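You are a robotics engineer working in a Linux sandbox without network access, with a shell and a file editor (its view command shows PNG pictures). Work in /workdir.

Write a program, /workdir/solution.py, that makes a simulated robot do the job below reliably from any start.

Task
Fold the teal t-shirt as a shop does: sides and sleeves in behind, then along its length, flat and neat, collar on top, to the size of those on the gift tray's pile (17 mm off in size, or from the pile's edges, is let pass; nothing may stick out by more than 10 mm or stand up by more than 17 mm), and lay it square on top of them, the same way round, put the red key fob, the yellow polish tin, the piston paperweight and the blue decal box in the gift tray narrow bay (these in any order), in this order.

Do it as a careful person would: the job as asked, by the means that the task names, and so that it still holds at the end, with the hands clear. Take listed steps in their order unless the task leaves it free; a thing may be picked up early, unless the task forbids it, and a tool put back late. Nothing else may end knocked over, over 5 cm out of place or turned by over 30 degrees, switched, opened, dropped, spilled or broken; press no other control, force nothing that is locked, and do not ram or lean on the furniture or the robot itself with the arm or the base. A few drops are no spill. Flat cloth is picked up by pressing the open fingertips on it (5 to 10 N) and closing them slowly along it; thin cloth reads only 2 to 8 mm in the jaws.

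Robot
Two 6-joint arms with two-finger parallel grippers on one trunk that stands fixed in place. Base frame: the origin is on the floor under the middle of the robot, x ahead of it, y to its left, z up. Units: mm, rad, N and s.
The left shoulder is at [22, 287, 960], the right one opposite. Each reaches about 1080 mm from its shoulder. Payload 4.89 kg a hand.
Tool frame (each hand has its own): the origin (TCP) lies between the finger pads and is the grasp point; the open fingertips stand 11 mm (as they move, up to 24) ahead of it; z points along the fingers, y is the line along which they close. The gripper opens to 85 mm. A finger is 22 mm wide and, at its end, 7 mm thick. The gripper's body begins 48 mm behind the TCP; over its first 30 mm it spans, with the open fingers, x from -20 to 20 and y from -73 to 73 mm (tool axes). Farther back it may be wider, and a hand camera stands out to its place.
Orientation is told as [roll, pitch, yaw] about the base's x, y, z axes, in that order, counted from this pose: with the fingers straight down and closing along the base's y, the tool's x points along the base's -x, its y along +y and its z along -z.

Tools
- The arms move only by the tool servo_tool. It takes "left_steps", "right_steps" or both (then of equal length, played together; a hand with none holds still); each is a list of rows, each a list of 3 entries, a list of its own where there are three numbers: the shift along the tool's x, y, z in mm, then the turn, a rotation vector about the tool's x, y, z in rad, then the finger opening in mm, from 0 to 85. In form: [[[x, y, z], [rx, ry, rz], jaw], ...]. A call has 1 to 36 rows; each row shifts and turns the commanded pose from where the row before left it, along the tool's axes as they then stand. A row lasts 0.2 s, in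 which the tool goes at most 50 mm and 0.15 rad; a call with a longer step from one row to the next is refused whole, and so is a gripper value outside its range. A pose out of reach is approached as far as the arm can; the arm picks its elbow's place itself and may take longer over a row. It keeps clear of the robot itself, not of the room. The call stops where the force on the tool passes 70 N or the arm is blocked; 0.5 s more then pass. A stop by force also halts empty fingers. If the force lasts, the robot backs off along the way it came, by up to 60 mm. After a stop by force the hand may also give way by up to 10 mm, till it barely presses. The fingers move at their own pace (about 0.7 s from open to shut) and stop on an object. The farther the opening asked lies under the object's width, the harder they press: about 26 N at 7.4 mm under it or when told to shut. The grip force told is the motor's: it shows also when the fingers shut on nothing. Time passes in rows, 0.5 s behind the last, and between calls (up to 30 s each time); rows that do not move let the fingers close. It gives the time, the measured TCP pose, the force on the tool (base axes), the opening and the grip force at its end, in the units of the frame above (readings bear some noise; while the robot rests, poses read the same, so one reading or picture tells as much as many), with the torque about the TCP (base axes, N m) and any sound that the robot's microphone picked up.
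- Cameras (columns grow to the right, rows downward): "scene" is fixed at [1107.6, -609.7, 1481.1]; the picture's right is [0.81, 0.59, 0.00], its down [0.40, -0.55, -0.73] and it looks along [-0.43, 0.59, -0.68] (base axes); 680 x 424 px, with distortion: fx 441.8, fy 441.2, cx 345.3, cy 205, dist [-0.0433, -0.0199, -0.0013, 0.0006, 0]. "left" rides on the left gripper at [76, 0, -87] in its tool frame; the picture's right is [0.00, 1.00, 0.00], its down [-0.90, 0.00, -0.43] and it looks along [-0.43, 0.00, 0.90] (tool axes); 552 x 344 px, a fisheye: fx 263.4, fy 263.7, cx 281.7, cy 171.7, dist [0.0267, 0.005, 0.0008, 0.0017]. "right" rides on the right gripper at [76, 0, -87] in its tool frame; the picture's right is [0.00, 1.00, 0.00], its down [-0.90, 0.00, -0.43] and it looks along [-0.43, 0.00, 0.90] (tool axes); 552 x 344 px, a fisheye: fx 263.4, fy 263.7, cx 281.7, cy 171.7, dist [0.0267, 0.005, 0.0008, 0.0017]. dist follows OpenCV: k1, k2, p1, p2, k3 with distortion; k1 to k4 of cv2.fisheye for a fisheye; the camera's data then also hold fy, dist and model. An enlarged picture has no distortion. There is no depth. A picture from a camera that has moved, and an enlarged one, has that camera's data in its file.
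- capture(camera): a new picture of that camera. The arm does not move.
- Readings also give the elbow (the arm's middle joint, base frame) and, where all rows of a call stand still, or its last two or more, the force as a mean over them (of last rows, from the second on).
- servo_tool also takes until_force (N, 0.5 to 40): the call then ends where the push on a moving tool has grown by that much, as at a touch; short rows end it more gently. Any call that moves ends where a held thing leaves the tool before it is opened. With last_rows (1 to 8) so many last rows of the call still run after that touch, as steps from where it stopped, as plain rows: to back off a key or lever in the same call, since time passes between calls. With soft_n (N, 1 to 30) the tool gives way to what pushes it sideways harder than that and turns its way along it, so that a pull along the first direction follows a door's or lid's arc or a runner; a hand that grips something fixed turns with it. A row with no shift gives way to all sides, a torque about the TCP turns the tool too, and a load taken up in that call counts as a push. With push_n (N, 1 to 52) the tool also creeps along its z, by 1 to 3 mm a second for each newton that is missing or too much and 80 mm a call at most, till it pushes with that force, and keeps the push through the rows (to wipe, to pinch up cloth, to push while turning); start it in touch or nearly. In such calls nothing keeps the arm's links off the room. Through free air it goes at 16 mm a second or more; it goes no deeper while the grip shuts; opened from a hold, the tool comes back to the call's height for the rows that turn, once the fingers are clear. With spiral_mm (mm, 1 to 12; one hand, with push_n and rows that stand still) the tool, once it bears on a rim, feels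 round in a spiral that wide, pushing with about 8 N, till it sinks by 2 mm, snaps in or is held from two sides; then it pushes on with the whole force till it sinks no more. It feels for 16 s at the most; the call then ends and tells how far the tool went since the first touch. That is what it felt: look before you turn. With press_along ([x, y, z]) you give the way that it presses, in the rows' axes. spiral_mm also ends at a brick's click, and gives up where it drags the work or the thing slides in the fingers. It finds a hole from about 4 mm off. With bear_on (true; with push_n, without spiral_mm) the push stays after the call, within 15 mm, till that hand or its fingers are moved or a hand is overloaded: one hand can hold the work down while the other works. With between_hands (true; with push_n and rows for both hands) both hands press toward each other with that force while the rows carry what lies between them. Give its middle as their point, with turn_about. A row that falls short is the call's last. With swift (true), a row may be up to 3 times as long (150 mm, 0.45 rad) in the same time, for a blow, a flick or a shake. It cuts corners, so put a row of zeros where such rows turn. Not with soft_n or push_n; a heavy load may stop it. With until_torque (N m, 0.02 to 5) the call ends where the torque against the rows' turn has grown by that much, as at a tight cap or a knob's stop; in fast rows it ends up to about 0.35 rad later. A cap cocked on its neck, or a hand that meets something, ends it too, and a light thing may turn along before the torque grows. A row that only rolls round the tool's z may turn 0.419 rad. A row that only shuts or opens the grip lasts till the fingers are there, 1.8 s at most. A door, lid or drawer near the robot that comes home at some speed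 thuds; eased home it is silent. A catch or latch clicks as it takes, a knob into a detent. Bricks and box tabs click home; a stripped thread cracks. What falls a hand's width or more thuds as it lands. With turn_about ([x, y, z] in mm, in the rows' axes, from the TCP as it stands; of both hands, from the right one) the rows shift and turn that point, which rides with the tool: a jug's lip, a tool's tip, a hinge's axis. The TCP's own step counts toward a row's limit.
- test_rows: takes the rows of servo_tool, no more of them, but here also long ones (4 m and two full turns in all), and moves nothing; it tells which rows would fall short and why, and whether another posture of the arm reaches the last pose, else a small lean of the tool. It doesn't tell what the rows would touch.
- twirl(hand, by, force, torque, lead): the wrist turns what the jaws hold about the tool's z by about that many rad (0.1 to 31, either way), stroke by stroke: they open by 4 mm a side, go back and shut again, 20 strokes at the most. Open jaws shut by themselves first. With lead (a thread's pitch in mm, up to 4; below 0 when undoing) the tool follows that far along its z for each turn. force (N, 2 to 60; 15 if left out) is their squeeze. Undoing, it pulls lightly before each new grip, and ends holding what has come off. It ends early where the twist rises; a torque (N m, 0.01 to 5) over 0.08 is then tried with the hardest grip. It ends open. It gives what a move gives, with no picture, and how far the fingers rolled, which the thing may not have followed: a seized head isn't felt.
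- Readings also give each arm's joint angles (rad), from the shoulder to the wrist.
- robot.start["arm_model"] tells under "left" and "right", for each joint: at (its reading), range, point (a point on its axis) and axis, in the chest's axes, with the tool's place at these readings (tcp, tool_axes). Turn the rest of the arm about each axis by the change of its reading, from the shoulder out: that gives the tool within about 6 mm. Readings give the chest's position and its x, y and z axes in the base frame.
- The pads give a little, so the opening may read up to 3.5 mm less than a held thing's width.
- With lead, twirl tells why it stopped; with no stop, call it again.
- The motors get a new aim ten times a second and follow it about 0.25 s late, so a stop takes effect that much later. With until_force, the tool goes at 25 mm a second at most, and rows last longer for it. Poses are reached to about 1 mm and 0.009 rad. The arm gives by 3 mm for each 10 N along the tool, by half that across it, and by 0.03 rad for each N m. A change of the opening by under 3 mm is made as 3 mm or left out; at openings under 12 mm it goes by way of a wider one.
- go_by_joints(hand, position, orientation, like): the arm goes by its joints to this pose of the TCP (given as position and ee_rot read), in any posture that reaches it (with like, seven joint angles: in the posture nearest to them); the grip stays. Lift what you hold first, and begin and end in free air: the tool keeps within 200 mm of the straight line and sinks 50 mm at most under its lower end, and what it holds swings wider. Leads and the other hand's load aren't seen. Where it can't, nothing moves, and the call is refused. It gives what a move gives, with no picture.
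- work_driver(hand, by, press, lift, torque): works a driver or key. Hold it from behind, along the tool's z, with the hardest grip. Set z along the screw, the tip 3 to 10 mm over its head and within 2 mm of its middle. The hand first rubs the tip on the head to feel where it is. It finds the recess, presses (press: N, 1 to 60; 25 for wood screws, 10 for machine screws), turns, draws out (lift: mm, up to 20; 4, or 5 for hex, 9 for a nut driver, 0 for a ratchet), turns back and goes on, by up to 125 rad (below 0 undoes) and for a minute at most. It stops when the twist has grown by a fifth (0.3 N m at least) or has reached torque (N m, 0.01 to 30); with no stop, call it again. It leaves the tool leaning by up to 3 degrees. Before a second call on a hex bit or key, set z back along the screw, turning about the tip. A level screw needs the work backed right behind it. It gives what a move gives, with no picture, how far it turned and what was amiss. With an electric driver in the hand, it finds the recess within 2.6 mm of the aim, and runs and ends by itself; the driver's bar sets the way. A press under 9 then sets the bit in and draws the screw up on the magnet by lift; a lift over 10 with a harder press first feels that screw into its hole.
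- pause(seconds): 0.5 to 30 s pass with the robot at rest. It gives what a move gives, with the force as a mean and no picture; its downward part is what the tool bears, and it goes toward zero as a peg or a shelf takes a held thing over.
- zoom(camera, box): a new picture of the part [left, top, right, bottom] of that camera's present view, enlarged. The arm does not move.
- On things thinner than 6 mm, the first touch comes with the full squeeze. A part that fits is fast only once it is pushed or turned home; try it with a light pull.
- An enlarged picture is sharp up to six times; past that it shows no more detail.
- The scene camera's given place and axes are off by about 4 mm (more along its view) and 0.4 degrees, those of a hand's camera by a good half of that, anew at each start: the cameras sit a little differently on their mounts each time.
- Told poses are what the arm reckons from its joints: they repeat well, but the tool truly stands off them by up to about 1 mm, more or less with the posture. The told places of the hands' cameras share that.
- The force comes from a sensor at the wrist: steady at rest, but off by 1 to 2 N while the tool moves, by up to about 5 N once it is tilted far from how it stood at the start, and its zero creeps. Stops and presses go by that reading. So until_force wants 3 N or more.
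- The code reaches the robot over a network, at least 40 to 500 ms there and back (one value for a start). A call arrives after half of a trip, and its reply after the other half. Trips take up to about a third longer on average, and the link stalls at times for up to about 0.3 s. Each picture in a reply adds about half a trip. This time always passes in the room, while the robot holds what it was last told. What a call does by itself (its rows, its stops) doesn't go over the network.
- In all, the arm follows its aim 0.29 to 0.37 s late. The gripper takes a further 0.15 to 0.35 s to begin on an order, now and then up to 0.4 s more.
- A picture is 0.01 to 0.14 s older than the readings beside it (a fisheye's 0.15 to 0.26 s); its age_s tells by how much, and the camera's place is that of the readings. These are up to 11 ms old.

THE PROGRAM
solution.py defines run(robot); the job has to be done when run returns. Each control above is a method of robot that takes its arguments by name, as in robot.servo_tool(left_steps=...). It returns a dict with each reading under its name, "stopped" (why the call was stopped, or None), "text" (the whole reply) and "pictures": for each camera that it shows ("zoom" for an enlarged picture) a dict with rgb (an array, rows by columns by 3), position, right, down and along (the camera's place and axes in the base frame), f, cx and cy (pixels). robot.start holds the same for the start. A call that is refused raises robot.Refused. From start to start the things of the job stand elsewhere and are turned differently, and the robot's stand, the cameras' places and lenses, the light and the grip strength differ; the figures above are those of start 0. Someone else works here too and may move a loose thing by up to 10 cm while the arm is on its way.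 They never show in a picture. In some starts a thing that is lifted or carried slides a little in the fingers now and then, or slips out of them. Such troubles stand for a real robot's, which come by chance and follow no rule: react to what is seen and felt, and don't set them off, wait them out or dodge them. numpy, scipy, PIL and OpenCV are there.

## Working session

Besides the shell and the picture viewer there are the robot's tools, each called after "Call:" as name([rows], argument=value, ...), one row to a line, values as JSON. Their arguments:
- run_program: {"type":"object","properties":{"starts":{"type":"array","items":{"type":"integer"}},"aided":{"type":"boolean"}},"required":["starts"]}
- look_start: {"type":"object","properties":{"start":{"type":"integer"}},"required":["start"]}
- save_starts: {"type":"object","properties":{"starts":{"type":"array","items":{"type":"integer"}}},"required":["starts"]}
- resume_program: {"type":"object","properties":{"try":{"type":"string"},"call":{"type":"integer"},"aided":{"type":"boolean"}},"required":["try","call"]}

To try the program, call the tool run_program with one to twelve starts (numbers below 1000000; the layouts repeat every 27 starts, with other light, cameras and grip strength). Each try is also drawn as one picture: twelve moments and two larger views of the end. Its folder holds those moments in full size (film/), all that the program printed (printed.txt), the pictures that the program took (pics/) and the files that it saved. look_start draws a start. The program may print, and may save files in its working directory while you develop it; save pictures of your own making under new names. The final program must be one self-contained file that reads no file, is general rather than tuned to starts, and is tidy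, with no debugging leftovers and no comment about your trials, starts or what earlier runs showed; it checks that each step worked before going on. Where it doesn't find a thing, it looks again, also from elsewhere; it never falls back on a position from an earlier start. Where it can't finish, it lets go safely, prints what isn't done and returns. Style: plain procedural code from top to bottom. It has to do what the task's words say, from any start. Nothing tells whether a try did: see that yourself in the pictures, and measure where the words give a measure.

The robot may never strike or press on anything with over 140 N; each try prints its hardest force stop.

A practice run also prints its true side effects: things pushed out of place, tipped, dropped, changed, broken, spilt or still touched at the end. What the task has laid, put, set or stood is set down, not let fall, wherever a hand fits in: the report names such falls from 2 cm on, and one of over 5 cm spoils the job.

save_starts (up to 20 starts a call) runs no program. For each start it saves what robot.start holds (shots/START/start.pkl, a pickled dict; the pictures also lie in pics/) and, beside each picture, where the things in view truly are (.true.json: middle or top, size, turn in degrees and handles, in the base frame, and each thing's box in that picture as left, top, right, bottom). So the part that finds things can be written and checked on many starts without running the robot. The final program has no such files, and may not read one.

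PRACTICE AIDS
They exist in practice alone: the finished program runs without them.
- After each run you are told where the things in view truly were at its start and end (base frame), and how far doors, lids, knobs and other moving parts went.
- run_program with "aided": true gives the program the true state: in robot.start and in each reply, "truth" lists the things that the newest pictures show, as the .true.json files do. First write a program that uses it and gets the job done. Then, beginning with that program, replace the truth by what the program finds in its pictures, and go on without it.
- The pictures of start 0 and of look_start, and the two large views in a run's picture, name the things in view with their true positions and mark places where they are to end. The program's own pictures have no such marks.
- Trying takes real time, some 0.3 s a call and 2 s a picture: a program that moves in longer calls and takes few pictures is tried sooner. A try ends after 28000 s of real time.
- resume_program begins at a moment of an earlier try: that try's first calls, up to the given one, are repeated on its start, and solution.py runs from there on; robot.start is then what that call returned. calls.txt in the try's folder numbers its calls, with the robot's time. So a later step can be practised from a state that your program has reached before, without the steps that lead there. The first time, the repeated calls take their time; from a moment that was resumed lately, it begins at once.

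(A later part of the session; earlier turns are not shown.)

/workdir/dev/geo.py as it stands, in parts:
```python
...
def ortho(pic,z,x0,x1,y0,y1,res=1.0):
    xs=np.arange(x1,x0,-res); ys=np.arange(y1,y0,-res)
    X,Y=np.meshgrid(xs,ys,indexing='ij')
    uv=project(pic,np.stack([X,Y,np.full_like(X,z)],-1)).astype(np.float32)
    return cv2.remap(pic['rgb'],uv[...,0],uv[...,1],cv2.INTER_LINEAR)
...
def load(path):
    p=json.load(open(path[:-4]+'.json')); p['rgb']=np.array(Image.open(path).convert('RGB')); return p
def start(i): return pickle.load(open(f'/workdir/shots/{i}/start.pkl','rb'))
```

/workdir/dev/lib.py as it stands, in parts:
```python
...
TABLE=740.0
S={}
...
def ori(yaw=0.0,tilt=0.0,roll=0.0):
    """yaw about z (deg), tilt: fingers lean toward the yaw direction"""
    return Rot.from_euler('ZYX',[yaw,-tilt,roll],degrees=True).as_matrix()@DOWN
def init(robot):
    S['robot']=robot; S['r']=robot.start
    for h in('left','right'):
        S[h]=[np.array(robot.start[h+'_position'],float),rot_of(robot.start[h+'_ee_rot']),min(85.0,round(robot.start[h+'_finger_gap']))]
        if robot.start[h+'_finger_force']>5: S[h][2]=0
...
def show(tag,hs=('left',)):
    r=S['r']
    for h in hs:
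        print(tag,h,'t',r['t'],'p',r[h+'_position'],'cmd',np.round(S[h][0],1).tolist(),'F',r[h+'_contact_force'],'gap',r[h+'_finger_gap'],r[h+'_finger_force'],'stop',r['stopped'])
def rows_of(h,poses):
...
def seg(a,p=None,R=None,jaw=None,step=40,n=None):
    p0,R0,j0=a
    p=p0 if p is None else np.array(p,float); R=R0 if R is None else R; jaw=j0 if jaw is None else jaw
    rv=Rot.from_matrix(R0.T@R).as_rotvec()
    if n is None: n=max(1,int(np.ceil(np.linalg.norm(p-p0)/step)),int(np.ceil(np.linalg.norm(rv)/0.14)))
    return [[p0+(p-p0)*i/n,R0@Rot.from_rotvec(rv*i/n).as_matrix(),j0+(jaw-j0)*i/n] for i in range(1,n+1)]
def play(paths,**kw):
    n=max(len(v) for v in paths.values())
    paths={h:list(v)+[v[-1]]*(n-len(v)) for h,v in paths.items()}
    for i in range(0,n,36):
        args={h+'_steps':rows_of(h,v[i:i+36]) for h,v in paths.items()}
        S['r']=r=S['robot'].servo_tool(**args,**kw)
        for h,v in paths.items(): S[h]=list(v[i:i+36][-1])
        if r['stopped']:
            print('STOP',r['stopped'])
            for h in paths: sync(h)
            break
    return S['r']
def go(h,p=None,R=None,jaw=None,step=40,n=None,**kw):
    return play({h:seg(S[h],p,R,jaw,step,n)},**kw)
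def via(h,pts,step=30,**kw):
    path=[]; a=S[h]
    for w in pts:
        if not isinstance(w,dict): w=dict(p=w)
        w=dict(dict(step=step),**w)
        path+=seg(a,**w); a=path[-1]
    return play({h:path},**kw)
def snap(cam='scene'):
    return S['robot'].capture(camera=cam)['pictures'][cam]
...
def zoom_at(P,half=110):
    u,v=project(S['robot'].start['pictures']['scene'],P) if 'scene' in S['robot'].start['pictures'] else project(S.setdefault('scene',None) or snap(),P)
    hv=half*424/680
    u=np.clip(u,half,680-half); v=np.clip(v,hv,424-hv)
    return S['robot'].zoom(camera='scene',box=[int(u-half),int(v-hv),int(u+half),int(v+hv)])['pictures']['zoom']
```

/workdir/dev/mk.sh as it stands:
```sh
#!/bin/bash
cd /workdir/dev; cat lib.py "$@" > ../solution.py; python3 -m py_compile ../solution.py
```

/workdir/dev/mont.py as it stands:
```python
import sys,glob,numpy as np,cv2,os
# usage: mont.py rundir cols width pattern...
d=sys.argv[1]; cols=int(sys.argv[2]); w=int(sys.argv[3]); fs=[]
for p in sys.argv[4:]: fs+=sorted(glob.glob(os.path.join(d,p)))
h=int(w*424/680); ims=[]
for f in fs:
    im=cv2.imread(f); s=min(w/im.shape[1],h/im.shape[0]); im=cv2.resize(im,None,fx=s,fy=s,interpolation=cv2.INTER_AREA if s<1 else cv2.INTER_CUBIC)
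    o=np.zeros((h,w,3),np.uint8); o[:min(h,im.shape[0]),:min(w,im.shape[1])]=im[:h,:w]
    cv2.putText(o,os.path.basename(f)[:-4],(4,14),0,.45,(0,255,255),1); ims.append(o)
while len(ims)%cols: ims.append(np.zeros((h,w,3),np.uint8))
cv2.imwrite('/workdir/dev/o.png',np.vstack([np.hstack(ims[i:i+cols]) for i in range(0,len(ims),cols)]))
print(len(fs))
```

View /workdir/dev/o.png

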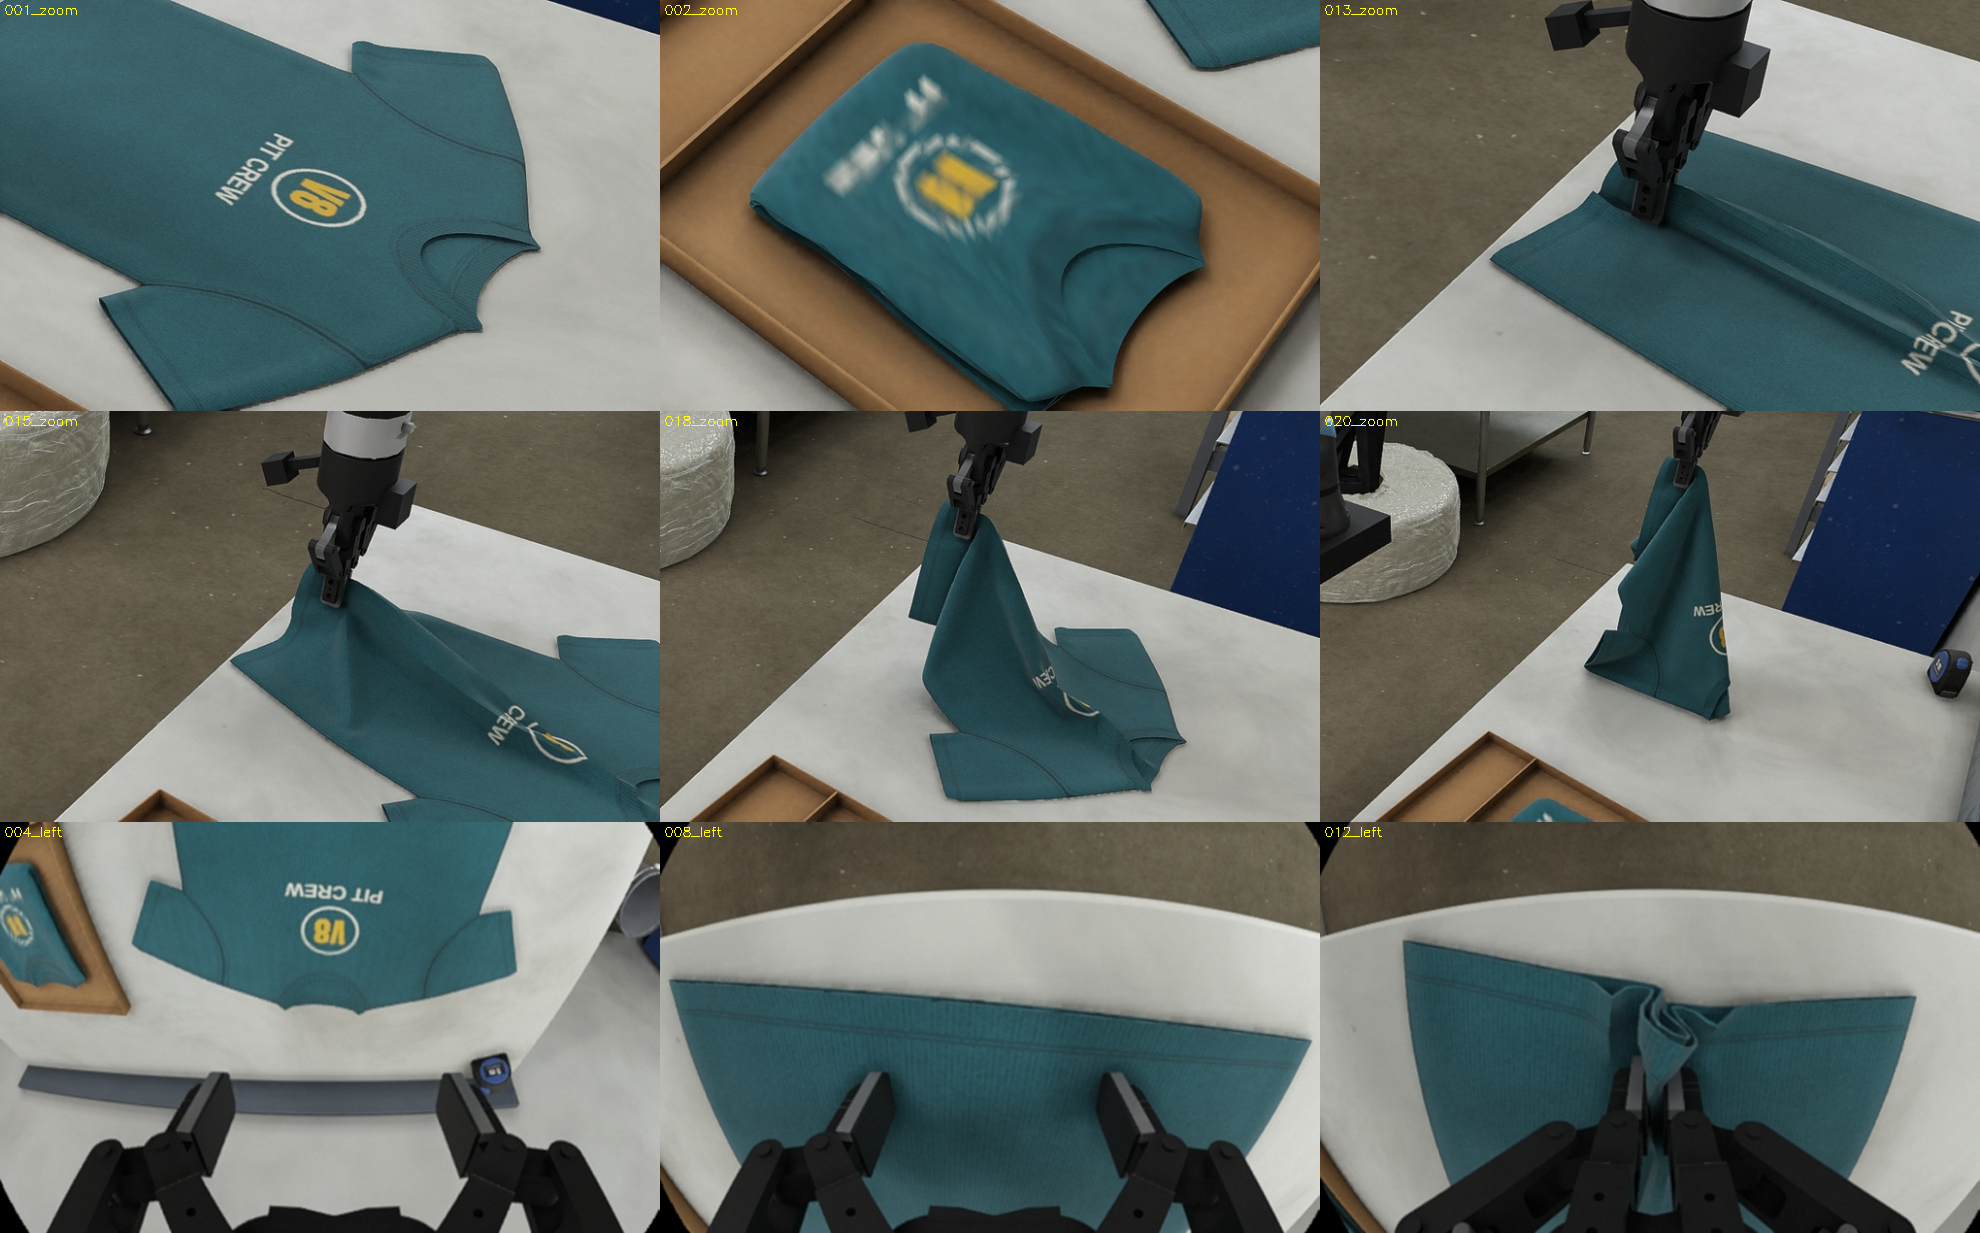

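```bash
cd /workdir; which gcc cc g++ clang tcc; cat >> dev/lib.py <<'E'
def tip(g): return 24.2-57+np.sqrt(57**2-(g/2-5)**2)+0.9*g/85
def truth(name,r=None):
    r=r or S['robot'].start
    t=r['truth']; t=t['things'] if isinstance(t,dict) else t
    for k in t:
        if k['name']==name: return k
def shirt_frame(r=None):
    c=np.array(truth('teal t-shirt',r)['own_corners'])[:,:2]
    o=(c[0]+c[1])/2; u=(c[2]+c[3])/2-o; u/=np.linalg.norm(u)
    return o,u,np.array([-u[1],u[0]])
def deg(u): return np.degrees(np.arctan2(u[1],u[0]))
def at(xy,R,g,z):
    """TCP such that the fingertips' lowest edge is at xy,z"""
    zt=R[:,2]; xt=R[:,0]
    p=np.array([xy[0],xy[1],z])-zt*tip(g)
    p[2]+=9*abs(xt[2])
    return p
def touch(h,xy,R,g,z=TABLE+2,f=4,hover=60):
    via(h,[dict(p=at(xy,R,g,z+hover),R=R,jaw=g),dict(p=at(xy,R,g,z+7),step=25)],step=48)
    go(h,at(xy,R,g,z-8),step=4,until_force=f); show('touch',[h]); print('   expected',at(xy,R,g,z).round(1))
def which():
    p=S['robot'].start['left_position']
    return min(STARTS,key=lambda k:np.linalg.norm(np.array(STARTS[k])-p))
E
python3 - <<'E' >> dev/lib.py
import pickle
print('STARTS=',{i:pickle.load(open(f'/workdir/shots/{i}/start.pkl','rb'))['left_position'] for i in range(27)})
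E
cat > dev/e2.py <<'E'
def run(robot):
    init(robot); k=which(); o,u,v=shirt_frame(); a=deg(u); h='left'
    C=[*(o+u*220),750]
    if k==0:
        c=o+u*235
        touch(h,c,ori(a-45,0),85)
        p=S[h][0].copy()
        for i in (1,2,3):
            go(h,p,ori(a-45+30*i),n=8); show('twist'); zoom_at(C,140)
        go(h,p+[0,0,150]); zoom_at(C,140)
    if k==2:
        touch(h,o+u*150,ori(a,0),85)
        p=S[h][0].copy()
        go(h,p+[-100,0,0],step=12); show('drag'); zoom_at(C,140)
        go(h,p+[-100,60,0],step=12); show('drag'); zoom_at(C,140)
        go(h,p+[0,60,0],step=12); show('drag'); zoom_at(C,140)
        go(h,p+[0,60,150]); zoom_at(C,140)
    if k==3:
        h='right'; t=truth('gift tray narrow bay'); c=np.array(t['top'][:2]); b=t['yaw']+90; d=np.array([np.cos(np.radians(b)),np.sin(np.radians(b))])
        touch(h,c+d*110,ori(b,25),20,z=765)
        go(h,S[h][0]+[0,0,-2]); show('press',[h])
        go(h,S[h][0]+[-25,0,0],step=8); show('drag pile',[h]); zoom_at([*(c+d*150),750],130)
        go(h,S[h][0]+[0,0,60])
        via(h,[at(c,ori(b),20,800),at(c,ori(b),20,750)]); via(h,[dict(R=ori(b))])
        go(h,at(c,ori(b),20,750)); 
        go(h,at(c-d*130,ori(b),20,750),step=12,until_force=15); show('pull',[h]); zoom_at([*(c+d*100),750],150)
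        go(h,S[h][0]+[0,0,100]); snap()
    if k==4:
        R=ori(a,35)
        touch(h,o+u*335+v*94,R,36)
        go(h,jaw=0,n=1); show('shut'); zoom_at([*(o+u*335+v*94),750],80); snap('left')
        p=S[h][0].copy()
        go(h,p+[0,0,8],n=1)
        go(h,p+[-60,90,8],ori(a+25,35),step=12); show('drag'); zoom_at(C,140)
        go(h,p+[-160,130,8],ori(a+55,25),step=12); show('drag'); zoom_at(C,140)
        go(h,jaw=50,n=1); go(h,S[h][0]+[0,0,150]); zoom_at(C,140)
E
dev/mk.sh e2.py
```

```text
which: no gcc in (/usr/local/sbin:/usr/local/bin:/usr/sbin:/usr/bin:/sbin:/bin)
which: no cc in (/usr/local/sbin:/usr/local/bin:/usr/sbin:/usr/bin:/sbin:/bin)
which: no g++ in (/usr/local/sbin:/usr/local/bin:/usr/sbin:/usr/bin:/sbin:/bin)
which: no clang in (/usr/local/sbin:/usr/local/bin:/usr/sbin:/usr/bin:/sbin:/bin)
which: no tcc in (/usr/local/sbin:/usr/local/bin:/usr/sbin:/usr/bin:/sbin:/bin)
```

Call:
run_program(starts=[0,2,3,4], aided=true)

```text
start 0: the program ran to its end; ended at 17 s after 10 calls; force stops 0; side effects: none; picture: runs/005_start0/film.png
truly, at the start (base frame, mm): teal t-shirt middle [913.0, 400.0, 742.0], its own corners (two of the hem, then the upper outer ends) [[700.0, 589.0, 742.0], [666.0, 258.0, 742.0], [1002.0, 138.0, 743.0], [1052.0, 640.0, 743.0]], the middle of its top edge [1115.0, 380.0, 742.0], 100% lying open; red key fob middle [891.0, -275.0, 748.0], turned -64.0 degrees; gift tray narrow bay top [743.0, -38.0, 744.0], turned -96.0 degrees; yellow polish tin middle [774.0, -271.0, 751.0], turned 122.0 degrees; piston paperweight middle [677.0, -259.0, 759.0], turned 171.0 degrees; blue decal box middle [815.0, -373.0, 750.0], turned -17.0 degrees
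truly, at the end (base frame, mm): teal t-shirt middle [910.0, 398.0, 747.0], its own corners (two of the hem, then the upper outer ends) [[686.0, 457.0, 742.0], [814.0, 182.0, 742.0], [1054.0, 217.0, 742.0], [882.0, 641.0, 741.0]], the middle of its top edge [1052.0, 464.0, 760.0], 76% lying open; red key fob middle [891.0, -275.0, 748.0], turned -64.0 degrees; gift tray narrow bay top [743.0, -38.0, 744.0], turned -96.0 degrees; yellow polish tin middle [774.0, -271.0, 751.0], turned 122.0 degrees; piston paperweight middle [677.0, -259.0, 759.0], turned 171.0 degrees; blue decal box middle [815.0, -373.0, 750.0], turned -17.0 degrees
STOP stopped in row 4 (left hand): the force on the tool changed by as much as was asked; the commanded pose now lies on the row's line, as far along as the tool got
touch left t 5.3 p [917.1, 400.2, 753.1] cmd [917.1, 400.2, 753.1] F [-0.5, 0.3, 1.8] gap 85.1 0.1 stop stopped in row 4 (left hand): the force on the tool changed by as much as was asked; the commanded pose now lies on the row's line, as far along as the tool got
   expected [916.8 400.  753. ]
twist left t 7.9 p [917.0, 400.1, 753.4] cmd [917.1, 400.2, 753.1] F [0.1, -0.1, 1.1] gap 85.1 0.3 stop None
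twist left t 10.9 p [917.1, 400.1, 753.3] cmd [917.1, 400.2, 753.1] F [0.0, 0.3, 1.9] gap 85.1 0.7 stop None
twist left t 13.9 p [916.8, 400.1, 753.3] cmd [917.1, 400.2, 753.1] F [0.6, -0.4, 2.6] gap 85.1 0.3 stop None

start 2: the program ran to its end; ended at 15 s after 10 calls; force stops 0; side effects: none; picture: runs/005_start2/film.png
truly, at the start (base frame, mm): teal t-shirt middle [887.0, 431.0, 742.0], its own corners (two of the hem, then the upper outer ends) [[693.0, 640.0, 742.0], [627.0, 313.0, 742.0], [950.0, 161.0, 743.0], [1049.0, 655.0, 743.0]], the middle of its top edge [1086.0, 391.0, 742.0], 100% lying open; red key fob middle [734.0, -309.0, 748.0], turned 5.0 degrees; gift tray narrow bay top [743.0, -96.0, 744.0], turned -93.0 degrees; yellow polish tin middle [648.0, -306.0, 751.0], turned -4.0 degrees; piston paperweight middle [725.0, -394.0, 759.0], turned -79.0 degrees; blue decal box middle [879.0, -382.0, 750.0], turned 39.0 degrees
truly, at the end (base frame, mm): teal t-shirt middle [845.0, 479.0, 744.0], its own corners (two of the hem, then the upper outer ends) [[693.0, 699.0, 742.0], [619.0, 385.0, 743.0], [827.0, 214.0, 742.0], [1031.0, 674.0, 742.0]], the middle of its top edge [1012.0, 407.0, 742.0], 92% lying open; red key fob middle [734.0, -309.0, 748.0], turned 5.0 degrees; gift tray narrow bay top [743.0, -96.0, 744.0], turned -93.0 degrees; yellow polish tin middle [648.0, -306.0, 751.0], turned -4.0 degrees; piston paperweight middle [725.0, -394.0, 759.0], turned -79.0 degrees; blue decal box middle [879.0, -382.0, 750.0], turned 39.0 degrees
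STOP stopped in row 4 (left hand): the force on the tool changed by as much as was asked; the commanded pose now lies on the row's line, as far along as the tool got
touch left t 5.1 p [807.1, 446.8, 753.6] cmd [807.1, 446.8, 753.6] F [0.0, -0.4, 1.7] gap 85.1 0.8 stop stopped in row 4 (left hand): the force on the tool changed by as much as was asked; the commanded pose now lies on the row's line, as far along as the tool got
   expected [807.  446.8 753. ]
drag left t 7.6 p [706.5, 446.8, 753.5] cmd [707.1, 446.8, 753.6] F [0.9, 0.1, 1.9] gap 85.1 0.4 stop None
drag left t 9.7 p [706.7, 506.3, 753.8] cmd [707.1, 506.8, 753.6] F [-0.4, -0.5, 0.3] gap 85.1 0.4 stop None
drag left t 12.5 p [806.7, 506.9, 754.1] cmd [807.1, 506.8, 753.6] F [-0.8, -0.2, 0.8] gap 85.1 0.5 stop None

start 3: the program ran to its end; ended at 23 s after 13 calls; force stops 0; side effects: gt tray was pushed out of place; picture: runs/005_start3/film.png
truly, at the start (base frame, mm): teal t-shirt middle [962.0, 338.0, 742.0], its own corners (two of the hem, then the upper outer ends) [[751.0, 530.0, 742.0], [713.0, 199.0, 742.0], [1047.0, 75.0, 743.0], [1105.0, 576.0, 743.0]], the middle of its top edge [1164.0, 315.0, 742.0], 100% lying open; red key fob middle [901.0, -319.0, 748.0], turned 127.0 degrees; gift tray narrow bay top [807.0, -96.0, 744.0], turned -93.0 degrees; yellow polish tin middle [705.0, -327.0, 751.0], turned 15.0 degrees; piston paperweight middle [757.0, -420.0, 759.0], turned -101.0 degrees; blue decal box middle [911.0, -430.0, 750.0], turned -126.0 degrees
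truly, at the end (base frame, mm): teal t-shirt middle [962.0, 338.0, 742.0], its own corners (two of the hem, then the upper outer ends) [[751.0, 530.0, 742.0], [713.0, 199.0, 742.0], [1047.0, 75.0, 743.0], [1105.0, 576.0, 743.0]], the middle of its top edge [1164.0, 315.0, 742.0], 100% lying open; red key fob middle [901.0, -319.0, 748.0], turned 127.0 degrees; gift tray narrow bay top [709.0, -91.0, 744.0], turned -93.0 degrees; yellow polish tin middle [705.0, -327.0, 751.0], turned 15.0 degrees; piston paperweight middle [757.0, -420.0, 759.0], turned -101.0 degrees; blue decal box middle [911.0, -430.0, 750.0], turned -126.0 degrees; gift tray middle [865.0, -99.0, 751.0], turned -93.0 degrees; folded teal t-shirt middle [889.0, -101.0, 754.0], turned -94.0 degrees
STOP stopped in row 4 (right hand): the force on the tool changed by as much as was asked; the commanded pose now lies on the row's line, as far along as the tool got
touch right t 5.0 p [906.8, -100.7, 790.5] cmd [906.8, -100.7, 790.5] F [1.5, 1.5, -0.1] gap 20.4 0.0 stop stopped in row 4 (right hand): the force on the tool changed by as much as was asked; the commanded pose now lies on the row's line, as far along as the tool got
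   expected [ 906.6 -101.2  790.7]
press right t 6.1 p [906.7, -100.6, 789.8] cmd [906.8, -100.7, 788.5] F [0.7, 1.3, 0.9] gap 20.4 0.0 stop None
drag pile right t 7.9 p [881.9, -100.7, 789.0] cmd [881.8, -100.7, 788.5] F [2.5, 0.4, 1.6] gap 20.4 0.1 stop None
pull right t 20.6 p [677.6, -89.0, 774.7] cmd [677.2, -89.2, 774.2] F [1.5, 0.6, -0.5] gap 20.4 0.1 stop None

start 4: the program ran to its end; ended at 22 s after 13 calls; force stops 0; side effects: none; picture: runs/005_start4/film.png
truly, at the start (base frame, mm): teal t-shirt middle [897.0, 429.0, 742.0], its own corners (two of the hem, then the upper outer ends) [[693.0, 628.0, 742.0], [643.0, 299.0, 742.0], [973.0, 163.0, 743.0], [1048.0, 662.0, 743.0]], the middle of its top edge [1098.0, 399.0, 742.0], 100% lying open; red key fob middle [860.0, -280.0, 748.0], turned -109.0 degrees; gift tray narrow bay top [764.0, -30.0, 744.0], turned -95.0 degrees; yellow polish tin middle [672.0, -263.0, 751.0], turned -3.0 degrees; piston paperweight middle [712.0, -329.0, 759.0], turned 176.0 degrees; blue decal box middle [698.0, -420.0, 750.0], turned -72.0 degrees
truly, at the end (base frame, mm): teal t-shirt middle [827.0, 525.0, 743.0], its own corners (two of the hem, then the upper outer ends) [[570.0, 546.0, 708.0], [727.0, 265.0, 742.0], [1065.0, 395.0, 742.0], [785.0, 761.0, 741.0]], the middle of its top edge [977.0, 645.0, 742.0], 97% lying open; red key fob middle [860.0, -280.0, 748.0], turned -109.0 degrees; gift tray narrow bay top [764.0, -30.0, 744.0], turned -95.0 degrees; yellow polish tin middle [672.0, -263.0, 751.0], turned -3.0 degrees; piston paperweight middle [712.0, -329.0, 759.0], turned 176.0 degrees; blue decal box middle [698.0, -420.0, 750.0], turned -72.0 degrees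; tape measure middle [1215.0, 690.0, 773.0], turned -70.0 degrees
STOP stopped in row 4 (left hand): the force on the tool changed by as much as was asked; the commanded pose now lies on the row's line, as far along as the tool got
touch left t 5.4 p [1000.5, 508.9, 767.0] cmd [1000.5, 508.9, 767.0] F [0.4, -0.8, 1.8] gap 36.3 0.0 stop stopped in row 4 (left hand): the force on the tool changed by as much as was asked; the commanded pose now lies on the row's line, as far along as the tool got
   expected [1000.1  509.1  766.1]
shut left t 11.2 p [1000.4, 508.4, 767.8] cmd [1000.5, 508.9, 767.0] F [0.5, 0.0, 3.0] gap 3.3 14.1 stop None
drag left t 15.4 p [940.3, 598.4, 774.8] cmd [940.5, 598.9, 775.0] F [0.3, 0.3, -0.2] gap 3.3 14.4 stop None
drag left t 18.1 p [840.3, 638.9, 774.9] cmd [840.5, 638.9, 775.0] F [1.0, 1.1, 0.7] gap 3.3 13.9 stop None
```

```bash
cd /workdir; ls runs; python3 dev/mont.py runs 4 500 '00[5-9]_*/pics/*zoom.png'
```

```text
002_start1
004_start0
005_start0
005_start2
005_start3
005_start4
14
```

View /workdir/dev/o.png

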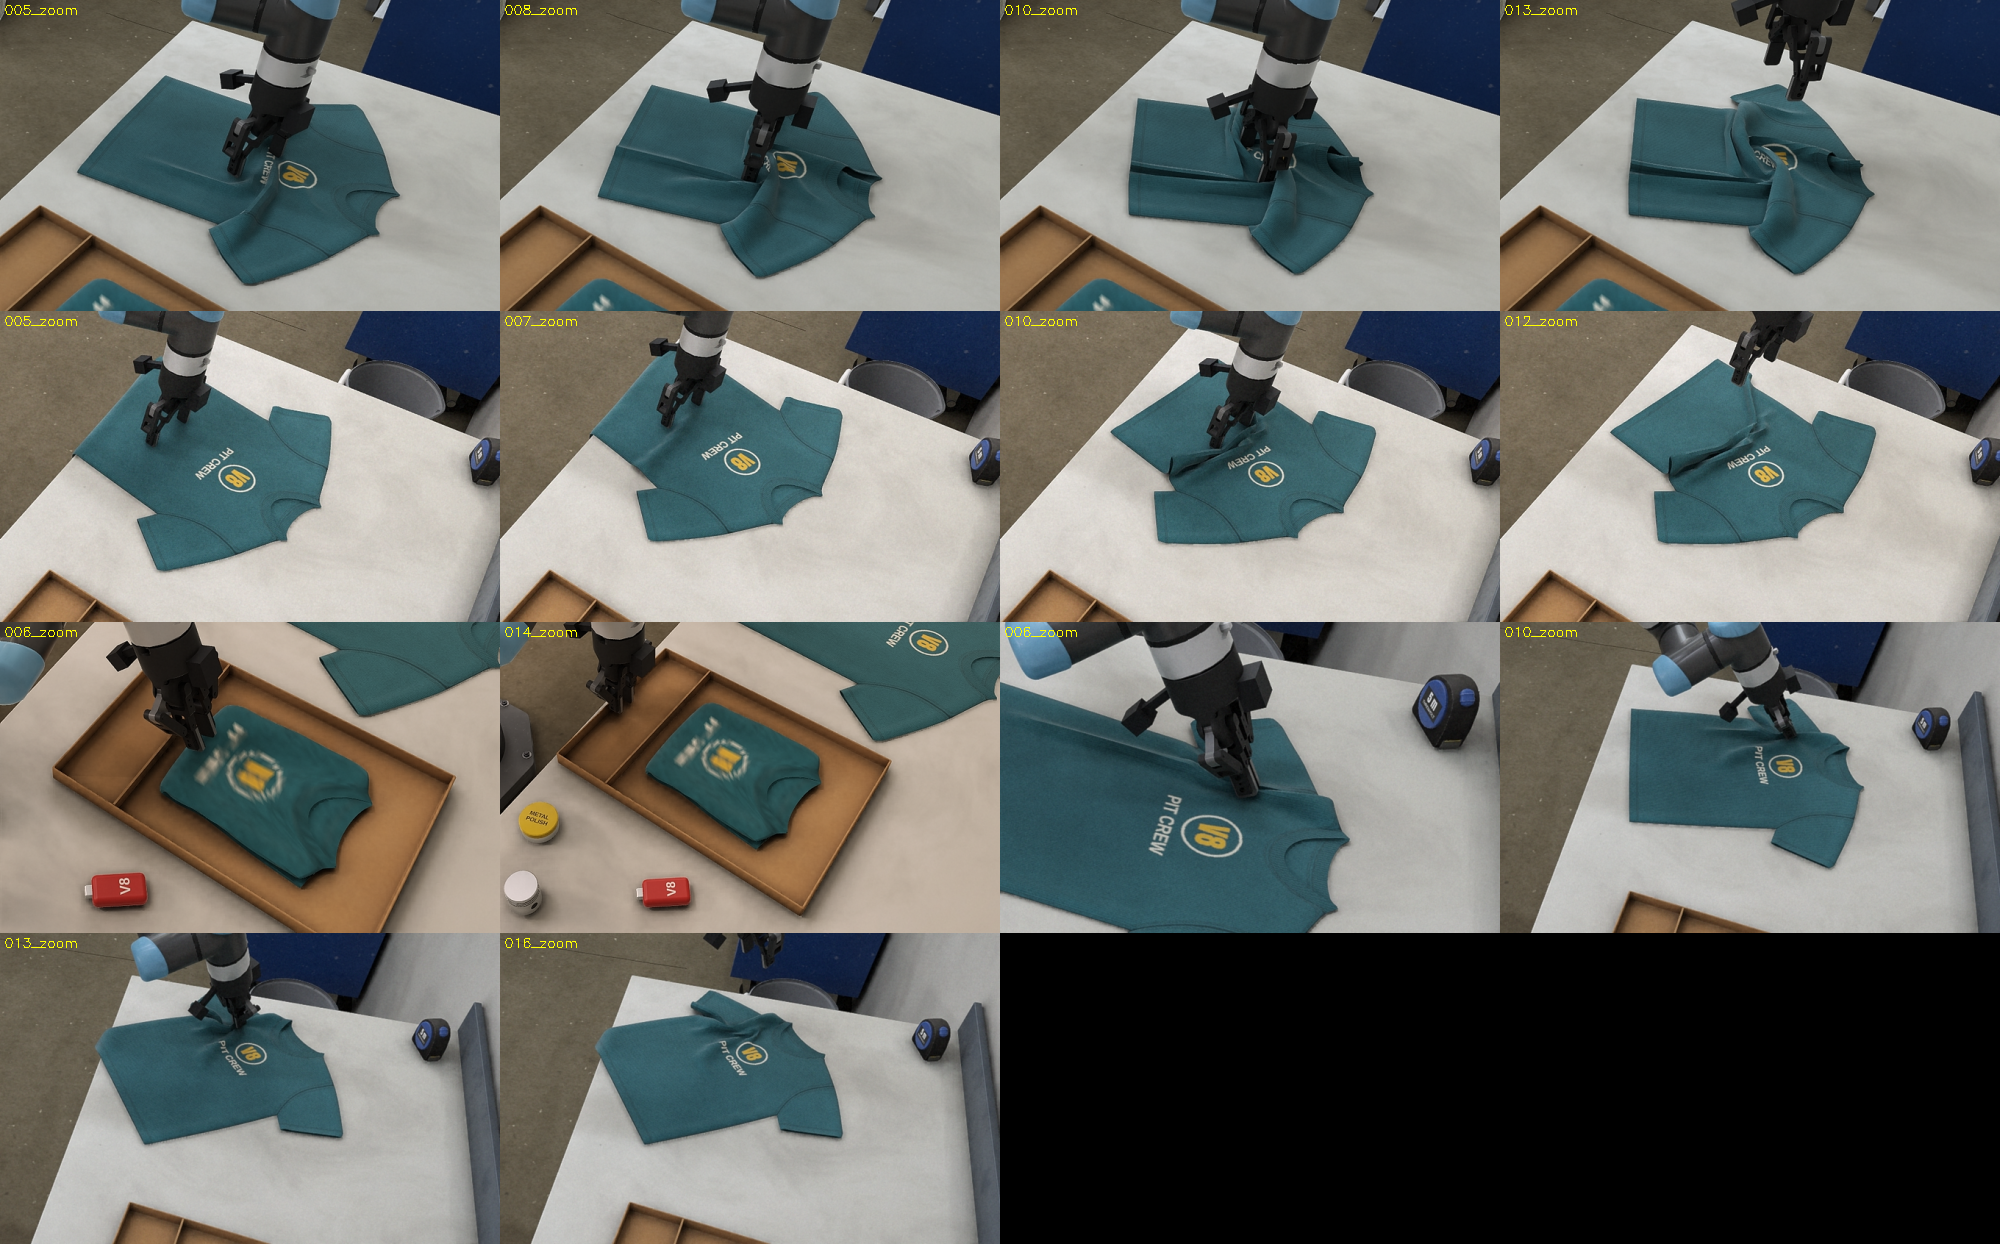

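Call:
save_starts(starts=[27,54,81,108,135,162,189])

```text
shots/27: start.pkl, pics/000_scene.true.json, pics/000_right.true.json, pics/000_left.true.json
shots/54: start.pkl, pics/000_scene.true.json, pics/000_right.true.json, pics/000_left.true.json
shots/81: start.pkl, pics/000_scene.true.json, pics/000_right.true.json, pics/000_left.true.json
shots/108: start.pkl, pics/000_scene.true.json, pics/000_right.true.json, pics/000_left.true.json
shots/135: start.pkl, pics/000_scene.true.json, pics/000_right.true.json, pics/000_left.true.json
shots/162: start.pkl, pics/000_scene.true.json, pics/000_right.true.json, pics/000_left.true.json
shots/189: start.pkl, pics/000_scene.true.json, pics/000_right.true.json, pics/000_left.true.json
```

```bash
cd /workdir/dev; cat > t2.py <<'E'
from geo import *
for i in (0,27,54,81,108,135,162,189):
    s=start(i); t=json.load(open(f'../shots/{i}/pics/000_scene.true.json'))['things']
    print(i,s['pictures']['scene']['position'],s['pictures']['scene']['f'],s['left_position'],t[0]['centre'],t[1]['centre'])
m=start(0)['arm_model']
for h in m:
    P=np.array(m[h]['point']);A=np.array(m[h]['axis']);n=A[1]
    pl=lambda d:d-n*(d@n)
    print(h,np.linalg.norm(pl(P[3]-P[1])),np.linalg.norm(pl(P[4]-P[3])),(P[5]-P[0])@n,np.linalg.norm(pl(P[6]-P[4])[:2]),P[5][2]-m[h]['tcp'][2],pl(P[1]-P[0]))
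# table edge
for i in range(27):
    s=start(i); t={k['name']:k for c in('scene','left','right') for k in json.load(open(f'../shots/{i}/pics/000_{c}.true.json'))['things']}
    b=t['gift tray narrow bay']; a=np.radians(b['yaw']+90); u=np.array([np.cos(a),np.sin(a)]); v=np.array([-u[1],u[0]]); c=np.array(b['top'][:2])
    y0=c[1]+150
    im=ortho(s['pictures']['left'],740,500,760,y0,y0+30).astype(float).mean((1,2)); g=im[:-4]-im[4:]; e=760-(np.argmax(g)+2)
    sc=np.array(t['teal t-shirt']['own_corners'])[:,:2]
    print(i,'edge',e,'trayNL',(c-u*47+v*140).round(),'FL',(c+u*357+v*140).round(),'pile',(c+u*198).round(),b['yaw']+90,'hemR',sc[1],'slvR',sc[2], 'a',round(np.degrees(np.arctan2(*(sc[2]+sc[3]-sc[0]-sc[1])[::-1]))))
E
python3 t2.py
```

```text
0 [1107.6 -609.7 1481.1] 441.8 [541.6, 144.7, 1069.1] [913.0, 400.0, 742.0] [891.0, -275.0, 748.0]
27 [ 571.7 -768.2 1402.4] 430.8 [630.0, 178.7, 1023.5] [913.0, 400.0, 742.0] [891.0, -275.0, 748.0]
54 [1007.8  758.8 1360.1] 427.6 [547.8, 244.8, 982.2] [913.0, 400.0, 742.0] [891.0, -275.0, 748.0]
81 [1191.3  415.1 1590.9] 434.7 [584.4, 242.3, 984.1] [913.0, 400.0, 742.0] [891.0, -275.0, 748.0]
108 [ 925.8  603.  1586.9] 397.8 [539.4, 152.5, 1003.7] [913.0, 400.0, 742.0] [891.0, -275.0, 748.0]
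135 [ 884.   770.7 1402.9] 414.1 [686.4, 241.0, 996.1] [913.0, 400.0, 742.0] [891.0, -275.0, 748.0]
162 [ 942.2 1022.8 1646.2] 563.3 [577.1, 205.9, 1029.3] [913.0, 400.0, 742.0] [891.0, -275.0, 748.0]
189 [1011.5  503.7 1633.9] 395.8 [593.6, 178.3, 1023.2] [913.0, 400.0, 742.0] [891.0, -275.0, 748.0]
left 424.9980676876303 392.04128067145894 -134.01733000000002 100.02266465527738 242.10000000000002 [ 0.0490354  -0.00530406  0.        ]
right 424.96268352779725 392.0064411007967 133.99697999999998 99.89391481217326 242.20000000000002 [ 0.04705208 -0.00821602  0.        ]
0 edge 633 trayNL [711. 106.] FL [1113.   64.] pile [940. -59.] -6.0 hemR [666. 258.] slvR [1002.  138.] a -6
1 edge 586 trayNL [637.  21.] FL [1040.   42.] pile [ 889. -106.] 3.0 hemR [623. 254.] slvR [947. 104.] a -11
2 edge 584 trayNL [703.  46.] FL [1107.   25.] pile [ 941. -106.] -3.0 hemR [627. 313.] slvR [950. 161.] a -11
3 edge 630 trayNL [767.  46.] FL [1171.   25.] pile [1005. -106.] -3.0 hemR [713. 199.] slvR [1047.   75.] a -6
4 edge 583 trayNL [729. 114.] FL [1132.   78.] pile [961. -47.] -5.0 hemR [643. 299.] slvR [973. 163.] a -8
5 edge 583 trayNL [646.  30.] FL [1050.   44.] pile [ 896. -101.] 2.0 hemR [615. 199.] slvR [962. 119.] a 1
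6 edge 593 trayNL [716. 201.] FL [1120.  201.] pile [961.  61.] 0.0 hemR [646. 352.] slvR [993. 269.] a 0
7 edge 586 trayNL [694.  89.] FL [1098.   89.] pile [939. -51.] 0.0 hemR [649. 236.] slvR [988. 126.] a -4
8 edge 593 trayNL [644. 139.] FL [1048.  139.] pile [889.  -1.] 0.0 hemR [641. 295.] slvR [976. 173.] a -6
9 edge 590 trayNL [705.  63.] FL [1109.   63.] pile [950. -77.] 0.0 hemR [713. 141.] slvR [1068.  116.] a 10
10 edge 585 trayNL [676. -20.] FL [1080.  -20.] pile [ 921. -160.] 0.0 hemR [648. 193.] slvR [976.  56.] a -9
11 edge 588 trayNL [695.  88.] FL [1098.  117.] pile [950. -34.] 4.0 hemR [605. 282.] slvR [945. 176.] a -3
12 edge 584 trayNL [682.  12.] FL [1084.   48.] pile [ 938. -106.] 5.0 hemR [611. 212.] slvR [949.  97.] a -5
13 edge 586 trayNL [739.   6.] FL [1140.  -44.] pile [ 966. -163.] -7.0 hemR [630. 164.] slvR [960.  27.] a -9
14 edge 583 trayNL [658. 120.] FL [1061.   92.] pile [893. -37.] -4.0 hemR [640. 252.] slvR [977. 136.] a -5
15 edge 591 trayNL [708. 117.] FL [1110.   75.] pile [937. -48.] -6.0 hemR [629. 287.] slvR [974. 195.] a -1
16 edge 593 trayNL [638.  70.] FL [1039.  119.] pile [899. -39.] 7.0 hemR [670. 232.] slvR [1025.  205.] a 9
17 edge 591 trayNL [729.  87.] FL [1133.   87.] pile [974. -53.] 0.0 hemR [640. 238.] slvR [990. 166.] a 2
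18 edge 591 trayNL [658.  33.] FL [1061.   54.] pile [910. -94.] 3.0 hemR [623. 203.] slvR [968. 113.] a -1
19 edge 587 trayNL [623.  58.] FL [1027.   58.] pile [868. -82.] 0.0 hemR [635. 240.] slvR [975. 135.] a -3
20 edge 680 trayNL [734.  70.] FL [1135.  113.] pile [992. -43.] 6.0 hemR [722. 288.] slvR [1064.  185.] a -3
21 edge 585 trayNL [672.  87.] FL [1076.   87.] pile [917. -53.] 0.0 hemR [615. 279.] slvR [961. 193.] a 0
22 edge 587 trayNL [712.  97.] FL [1113.   47.] pile [939. -72.] -7.0 hemR [651. 238.] slvR [999. 158.] a 1
23 edge 584 trayNL [651. 165.] FL [1055.  144.] pile [889.  13.] -3.0 hemR [677. 280.] slvR [1031.  232.] a 6
24 edge 589 trayNL [637. 105.] FL [1040.   77.] pile [872. -52.] -4.0 hemR [673. 235.] slvR [1028.  206.] a 9
25 edge 583 trayNL [706. 110.] FL [1110.   95.] pile [946. -39.] -2.0 hemR [612. 219.] slvR [959. 141.] a 1
26 edge 582 trayNL [627.  92.] FL [1031.   92.] pile [872. -48.] 0.0 hemR [716. 191.] slvR [1073.  192.] a 14
```

```bash
cd /workdir/dev; sed -i '/^STARTS=/d' lib.py; cat >> lib.py <<'E'
def slack(h,p,R):
    sg=1 if h=='left' else -1
    z=R[:,2]; w=np.asarray(p,float)-242*z-np.array([60,420*sg,960])
    a=np.arctan2(w[1],w[0])+sg*np.arcsin(134/np.hypot(w[0],w[1]))
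    f=np.array([np.cos(a),np.sin(a),0]); n=np.array([-f[1],f[0],0])
    k=np.cross(z,n); k/=np.linalg.norm(k)
    d=np.array([w@f-100*(k@f),w[2]-100*k[2]])
    return 817-np.linalg.norm(d)
LOG=open('log.txt','w')
def log(*a): print(*a,file=LOG,flush=True)
def both(pts,step=30,**kw):
    """pts: list of dict(left=(p,R,jaw),right=(p,R,jaw),n=..)"""
    paths={'left':[],'right':[]}; a={h:S[h] for h in paths}
    for w in pts:
        n=w.get('n') or max(len(seg(a[h],*w.get(h,()),step=w.get('step',step))) for h in paths)
        for h in paths:
            paths[h]+=seg(a[h],*w.get(h,()),n=n); a[h]=paths[h][-1]
    log('slack',{h:round(min(slack(h,q[0],q[1]) for q in paths[h])) for h in paths})
    return play(paths,**kw)
def unit(a): return np.array([np.cos(np.radians(a)),np.sin(np.radians(a))])
def now_truth():
    for c in ('scene','left'):
        r=S['robot'].capture(camera=c)
        if truth('teal t-shirt',r): log(truth('teal t-shirt',r)); return r
E
sed -i "s/        print(tag,h/        log(tag,h/; s/print('STOP'/log('STOP'/; s/print('   expected'/log('   expected'/" lib.py
python3 - <<'E' >> lib.py
import pickle,os
print('STARTS=',{int(i):pickle.load(open(f'/workdir/shots/{i}/start.pkl','rb'))['left_position'] for i in os.listdir('/workdir/shots')})
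E
cat > t3.py <<'E'
exec(open('lib.py').read())
print(slack('left',[541.7,144.6,1069],ori()), 817-np.hypot(np.hypot(480.1-22.5,293.9-287.2),351.3))
print('right pinch at hem: slack by y, x=615 / 715; yaw,tilt')
for x in (615,715):
  for yaw,t in((0,0),(0,25),(0,45),(15,25),(15,45),(30,25),(30,45),(90,25),(90,45),(50,55)):
    R=ori(yaw,t); print(x,yaw,t,[round(slack('right',at((x,y),R,0,742),R)) for y in range(200,481,40)])
print('left at x, y=150')
for z in (742,930,1100):
  for t in (25,35,45,55):
    R=ori(0,t); print(z,t,[round(slack('left',at((x,150),R,0,z),R)) for x in range(960,1101,20)])
E
python3 t3.py
```

```text
255.36323273686594 240.06470033460425
right pinch at hem: slack by y, x=615 / 715; yaw,tilt
615 0 0 [94, 64, 32, 0, -32, -65, -99, -133]
615 0 25 [162, 129, 95, 61, 26, -9, -44, -80]
615 0 45 [188, 154, 119, 85, 49, 14, -23, -59]
615 15 25 [181, 148, 115, 81, 47, 12, -23, -58]
615 15 45 [217, 184, 150, 116, 81, 45, 10, -26]
615 30 25 [194, 162, 130, 96, 63, 28, -7, -42]
615 30 45 [239, 206, 173, 140, 105, 71, 35, 0]
615 90 25 [174, 146, 116, 86, 55, 23, -9, -42]
615 90 45 [214, 187, 158, 129, 98, 67, 35, 3]
615 50 55 [259, 228, 197, 165, 132, 99, 65, 30]
715 0 0 [24, -5, -34, -63, -94, -125, -157, -189]
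715 0 25 [98, 68, 36, 4, -28, -62, -95, -129]
715 0 45 [128, 97, 65, 32, -1, -35, -69, -104]
715 15 25 [115, 85, 54, 23, -9, -42, -75, -109]
715 15 45 [155, 124, 93, 61, 28, -5, -39, -73]
715 30 25 [126, 97, 67, 36, 4, -28, -61, -94]
715 30 45 [173, 144, 113, 82, 50, 17, -16, -50]
715 90 25 [97, 71, 44, 16, -12, -42, -72, -103]
715 90 45 [134, 109, 84, 57, 29, 0, -30, -60]
715 50 55 [189, 161, 132, 103, 72, 41, 9, -23]
left at x, y=150
742 25 [86, 67, 48, 28, 9, -10, -30, -49]
742 35 [114, 95, 76, 57, 38, 18, -1, -20]
742 45 [132, 113, 95, 76, 57, 37, 18, -1]
742 55 [139, 121, 102, 83, 65, 46, 27, 8]
930 25 [66, 47, 28, 10, -9, -28, -47, -66]
930 35 [103, 84, 65, 46, 27, 8, -11, -30]
930 45 [132, 113, 94, 75, 56, 37, 18, -1]
930 55 [152, 133, 114, 95, 76, 57, 38, 19]
1100 25 [10, -8, -25, -43, -61, -78, -96, -114]
1100 35 [52, 34, 17, -1, -19, -37, -55, -73]
1100 45 [89, 71, 53, 35, 17, -1, -19, -37]
1100 55 [119, 101, 83, 64, 46, 28, 9, -9]
```

```bash
cd /workdir/dev; cat > e3.py <<'E'
def tool(tipp,R,g=0):
    p=np.array(tipp,float)-R[:,2]*tip(g); p[2]+=9*abs(R[2,0]); return p
def run(robot):
    init(robot); k=which(); o,u,v=shirt_frame(); a=deg(u)
    EDGE=641; g=40; V1=-96; UH,US=28,385
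    H={0:180,27:180,54:170,81:190}[k]; lead={0:30,27:0,54:30,81:60}[k]
    if k==81: g=50
    T={'left':40,'right':35}; U={'left':US,'right':UH}; HS=('left','right')
    P={h:o+u*U[h]+v*V1 for h in HS}; R={h:ori(a,T[h]) for h in HS}
    both([{h:(tool([*P[h],TABLE+90],R[h],g),R[h],g) for h in HS},dict({h:(tool([*P[h],TABLE+8],R[h],g),) for h in HS},step=25)],step=48)
    for h in HS:
        go(h,tool([*P[h],TABLE-6],R[h],g),step=4,until_force=4); show('touch',[h])
    both([dict({h:(S[h][0]-[0,0,0.7],) for h in HS},n=1),dict({h:(None,None,0) for h in HS},n=1)]); show('shut',HS)
    C=[870,300,800]
    zoom_at(C,150)
    D=US-UH; b=0.0; e=unit(b); n=unit(b+90); Y1=175
    def pose(s,z,dx=0,**kw):
        q=np.array([EDGE+UH+3+dx,Y1])+n*s
        return dict({h:(tool([*(q+e*(D if h=='left' else 0)),TABLE+z],ori(b,T[h])),ori(b,T[h])) for h in HS},**kw)
    s0=(P['right'][1]-Y1)
    both([pose(s0+10,60,dx=15,step=20),pose(s0+10,220,dx=0),pose(40,370,dx=-20),pose(189-160-lead,365,n=4)]); show('hang',HS)
    zoom_at([870,250,900],190)
    both([pose(189-160-lead,335,n=3),pose(189+lead*0.3,H,step=18)]); show('apex',HS)
    zoom_at([870,300,830],150)
    both([pose(189-20,H-10,n=2),pose(95,100,step=15)]); show('half',HS)
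    zoom_at(C,150)
    both([pose(12,8,step=15)]); show('down',HS)
    zoom_at(C,150)
    both([dict({h:(S[h][0]-[0,15,0],None,34) for h in HS},n=2),dict({h:(S[h][0]+[0,-25,60],) for h in HS},n=3)])
    both([dict(left=([800,280,1050],ori(0,25),85),right=([560,-100,1000],ori(0,10),85))],step=48)
    zoom_at(C,130); snap('left')
E
./mk.sh e3.py
```

```text
(no output)
```

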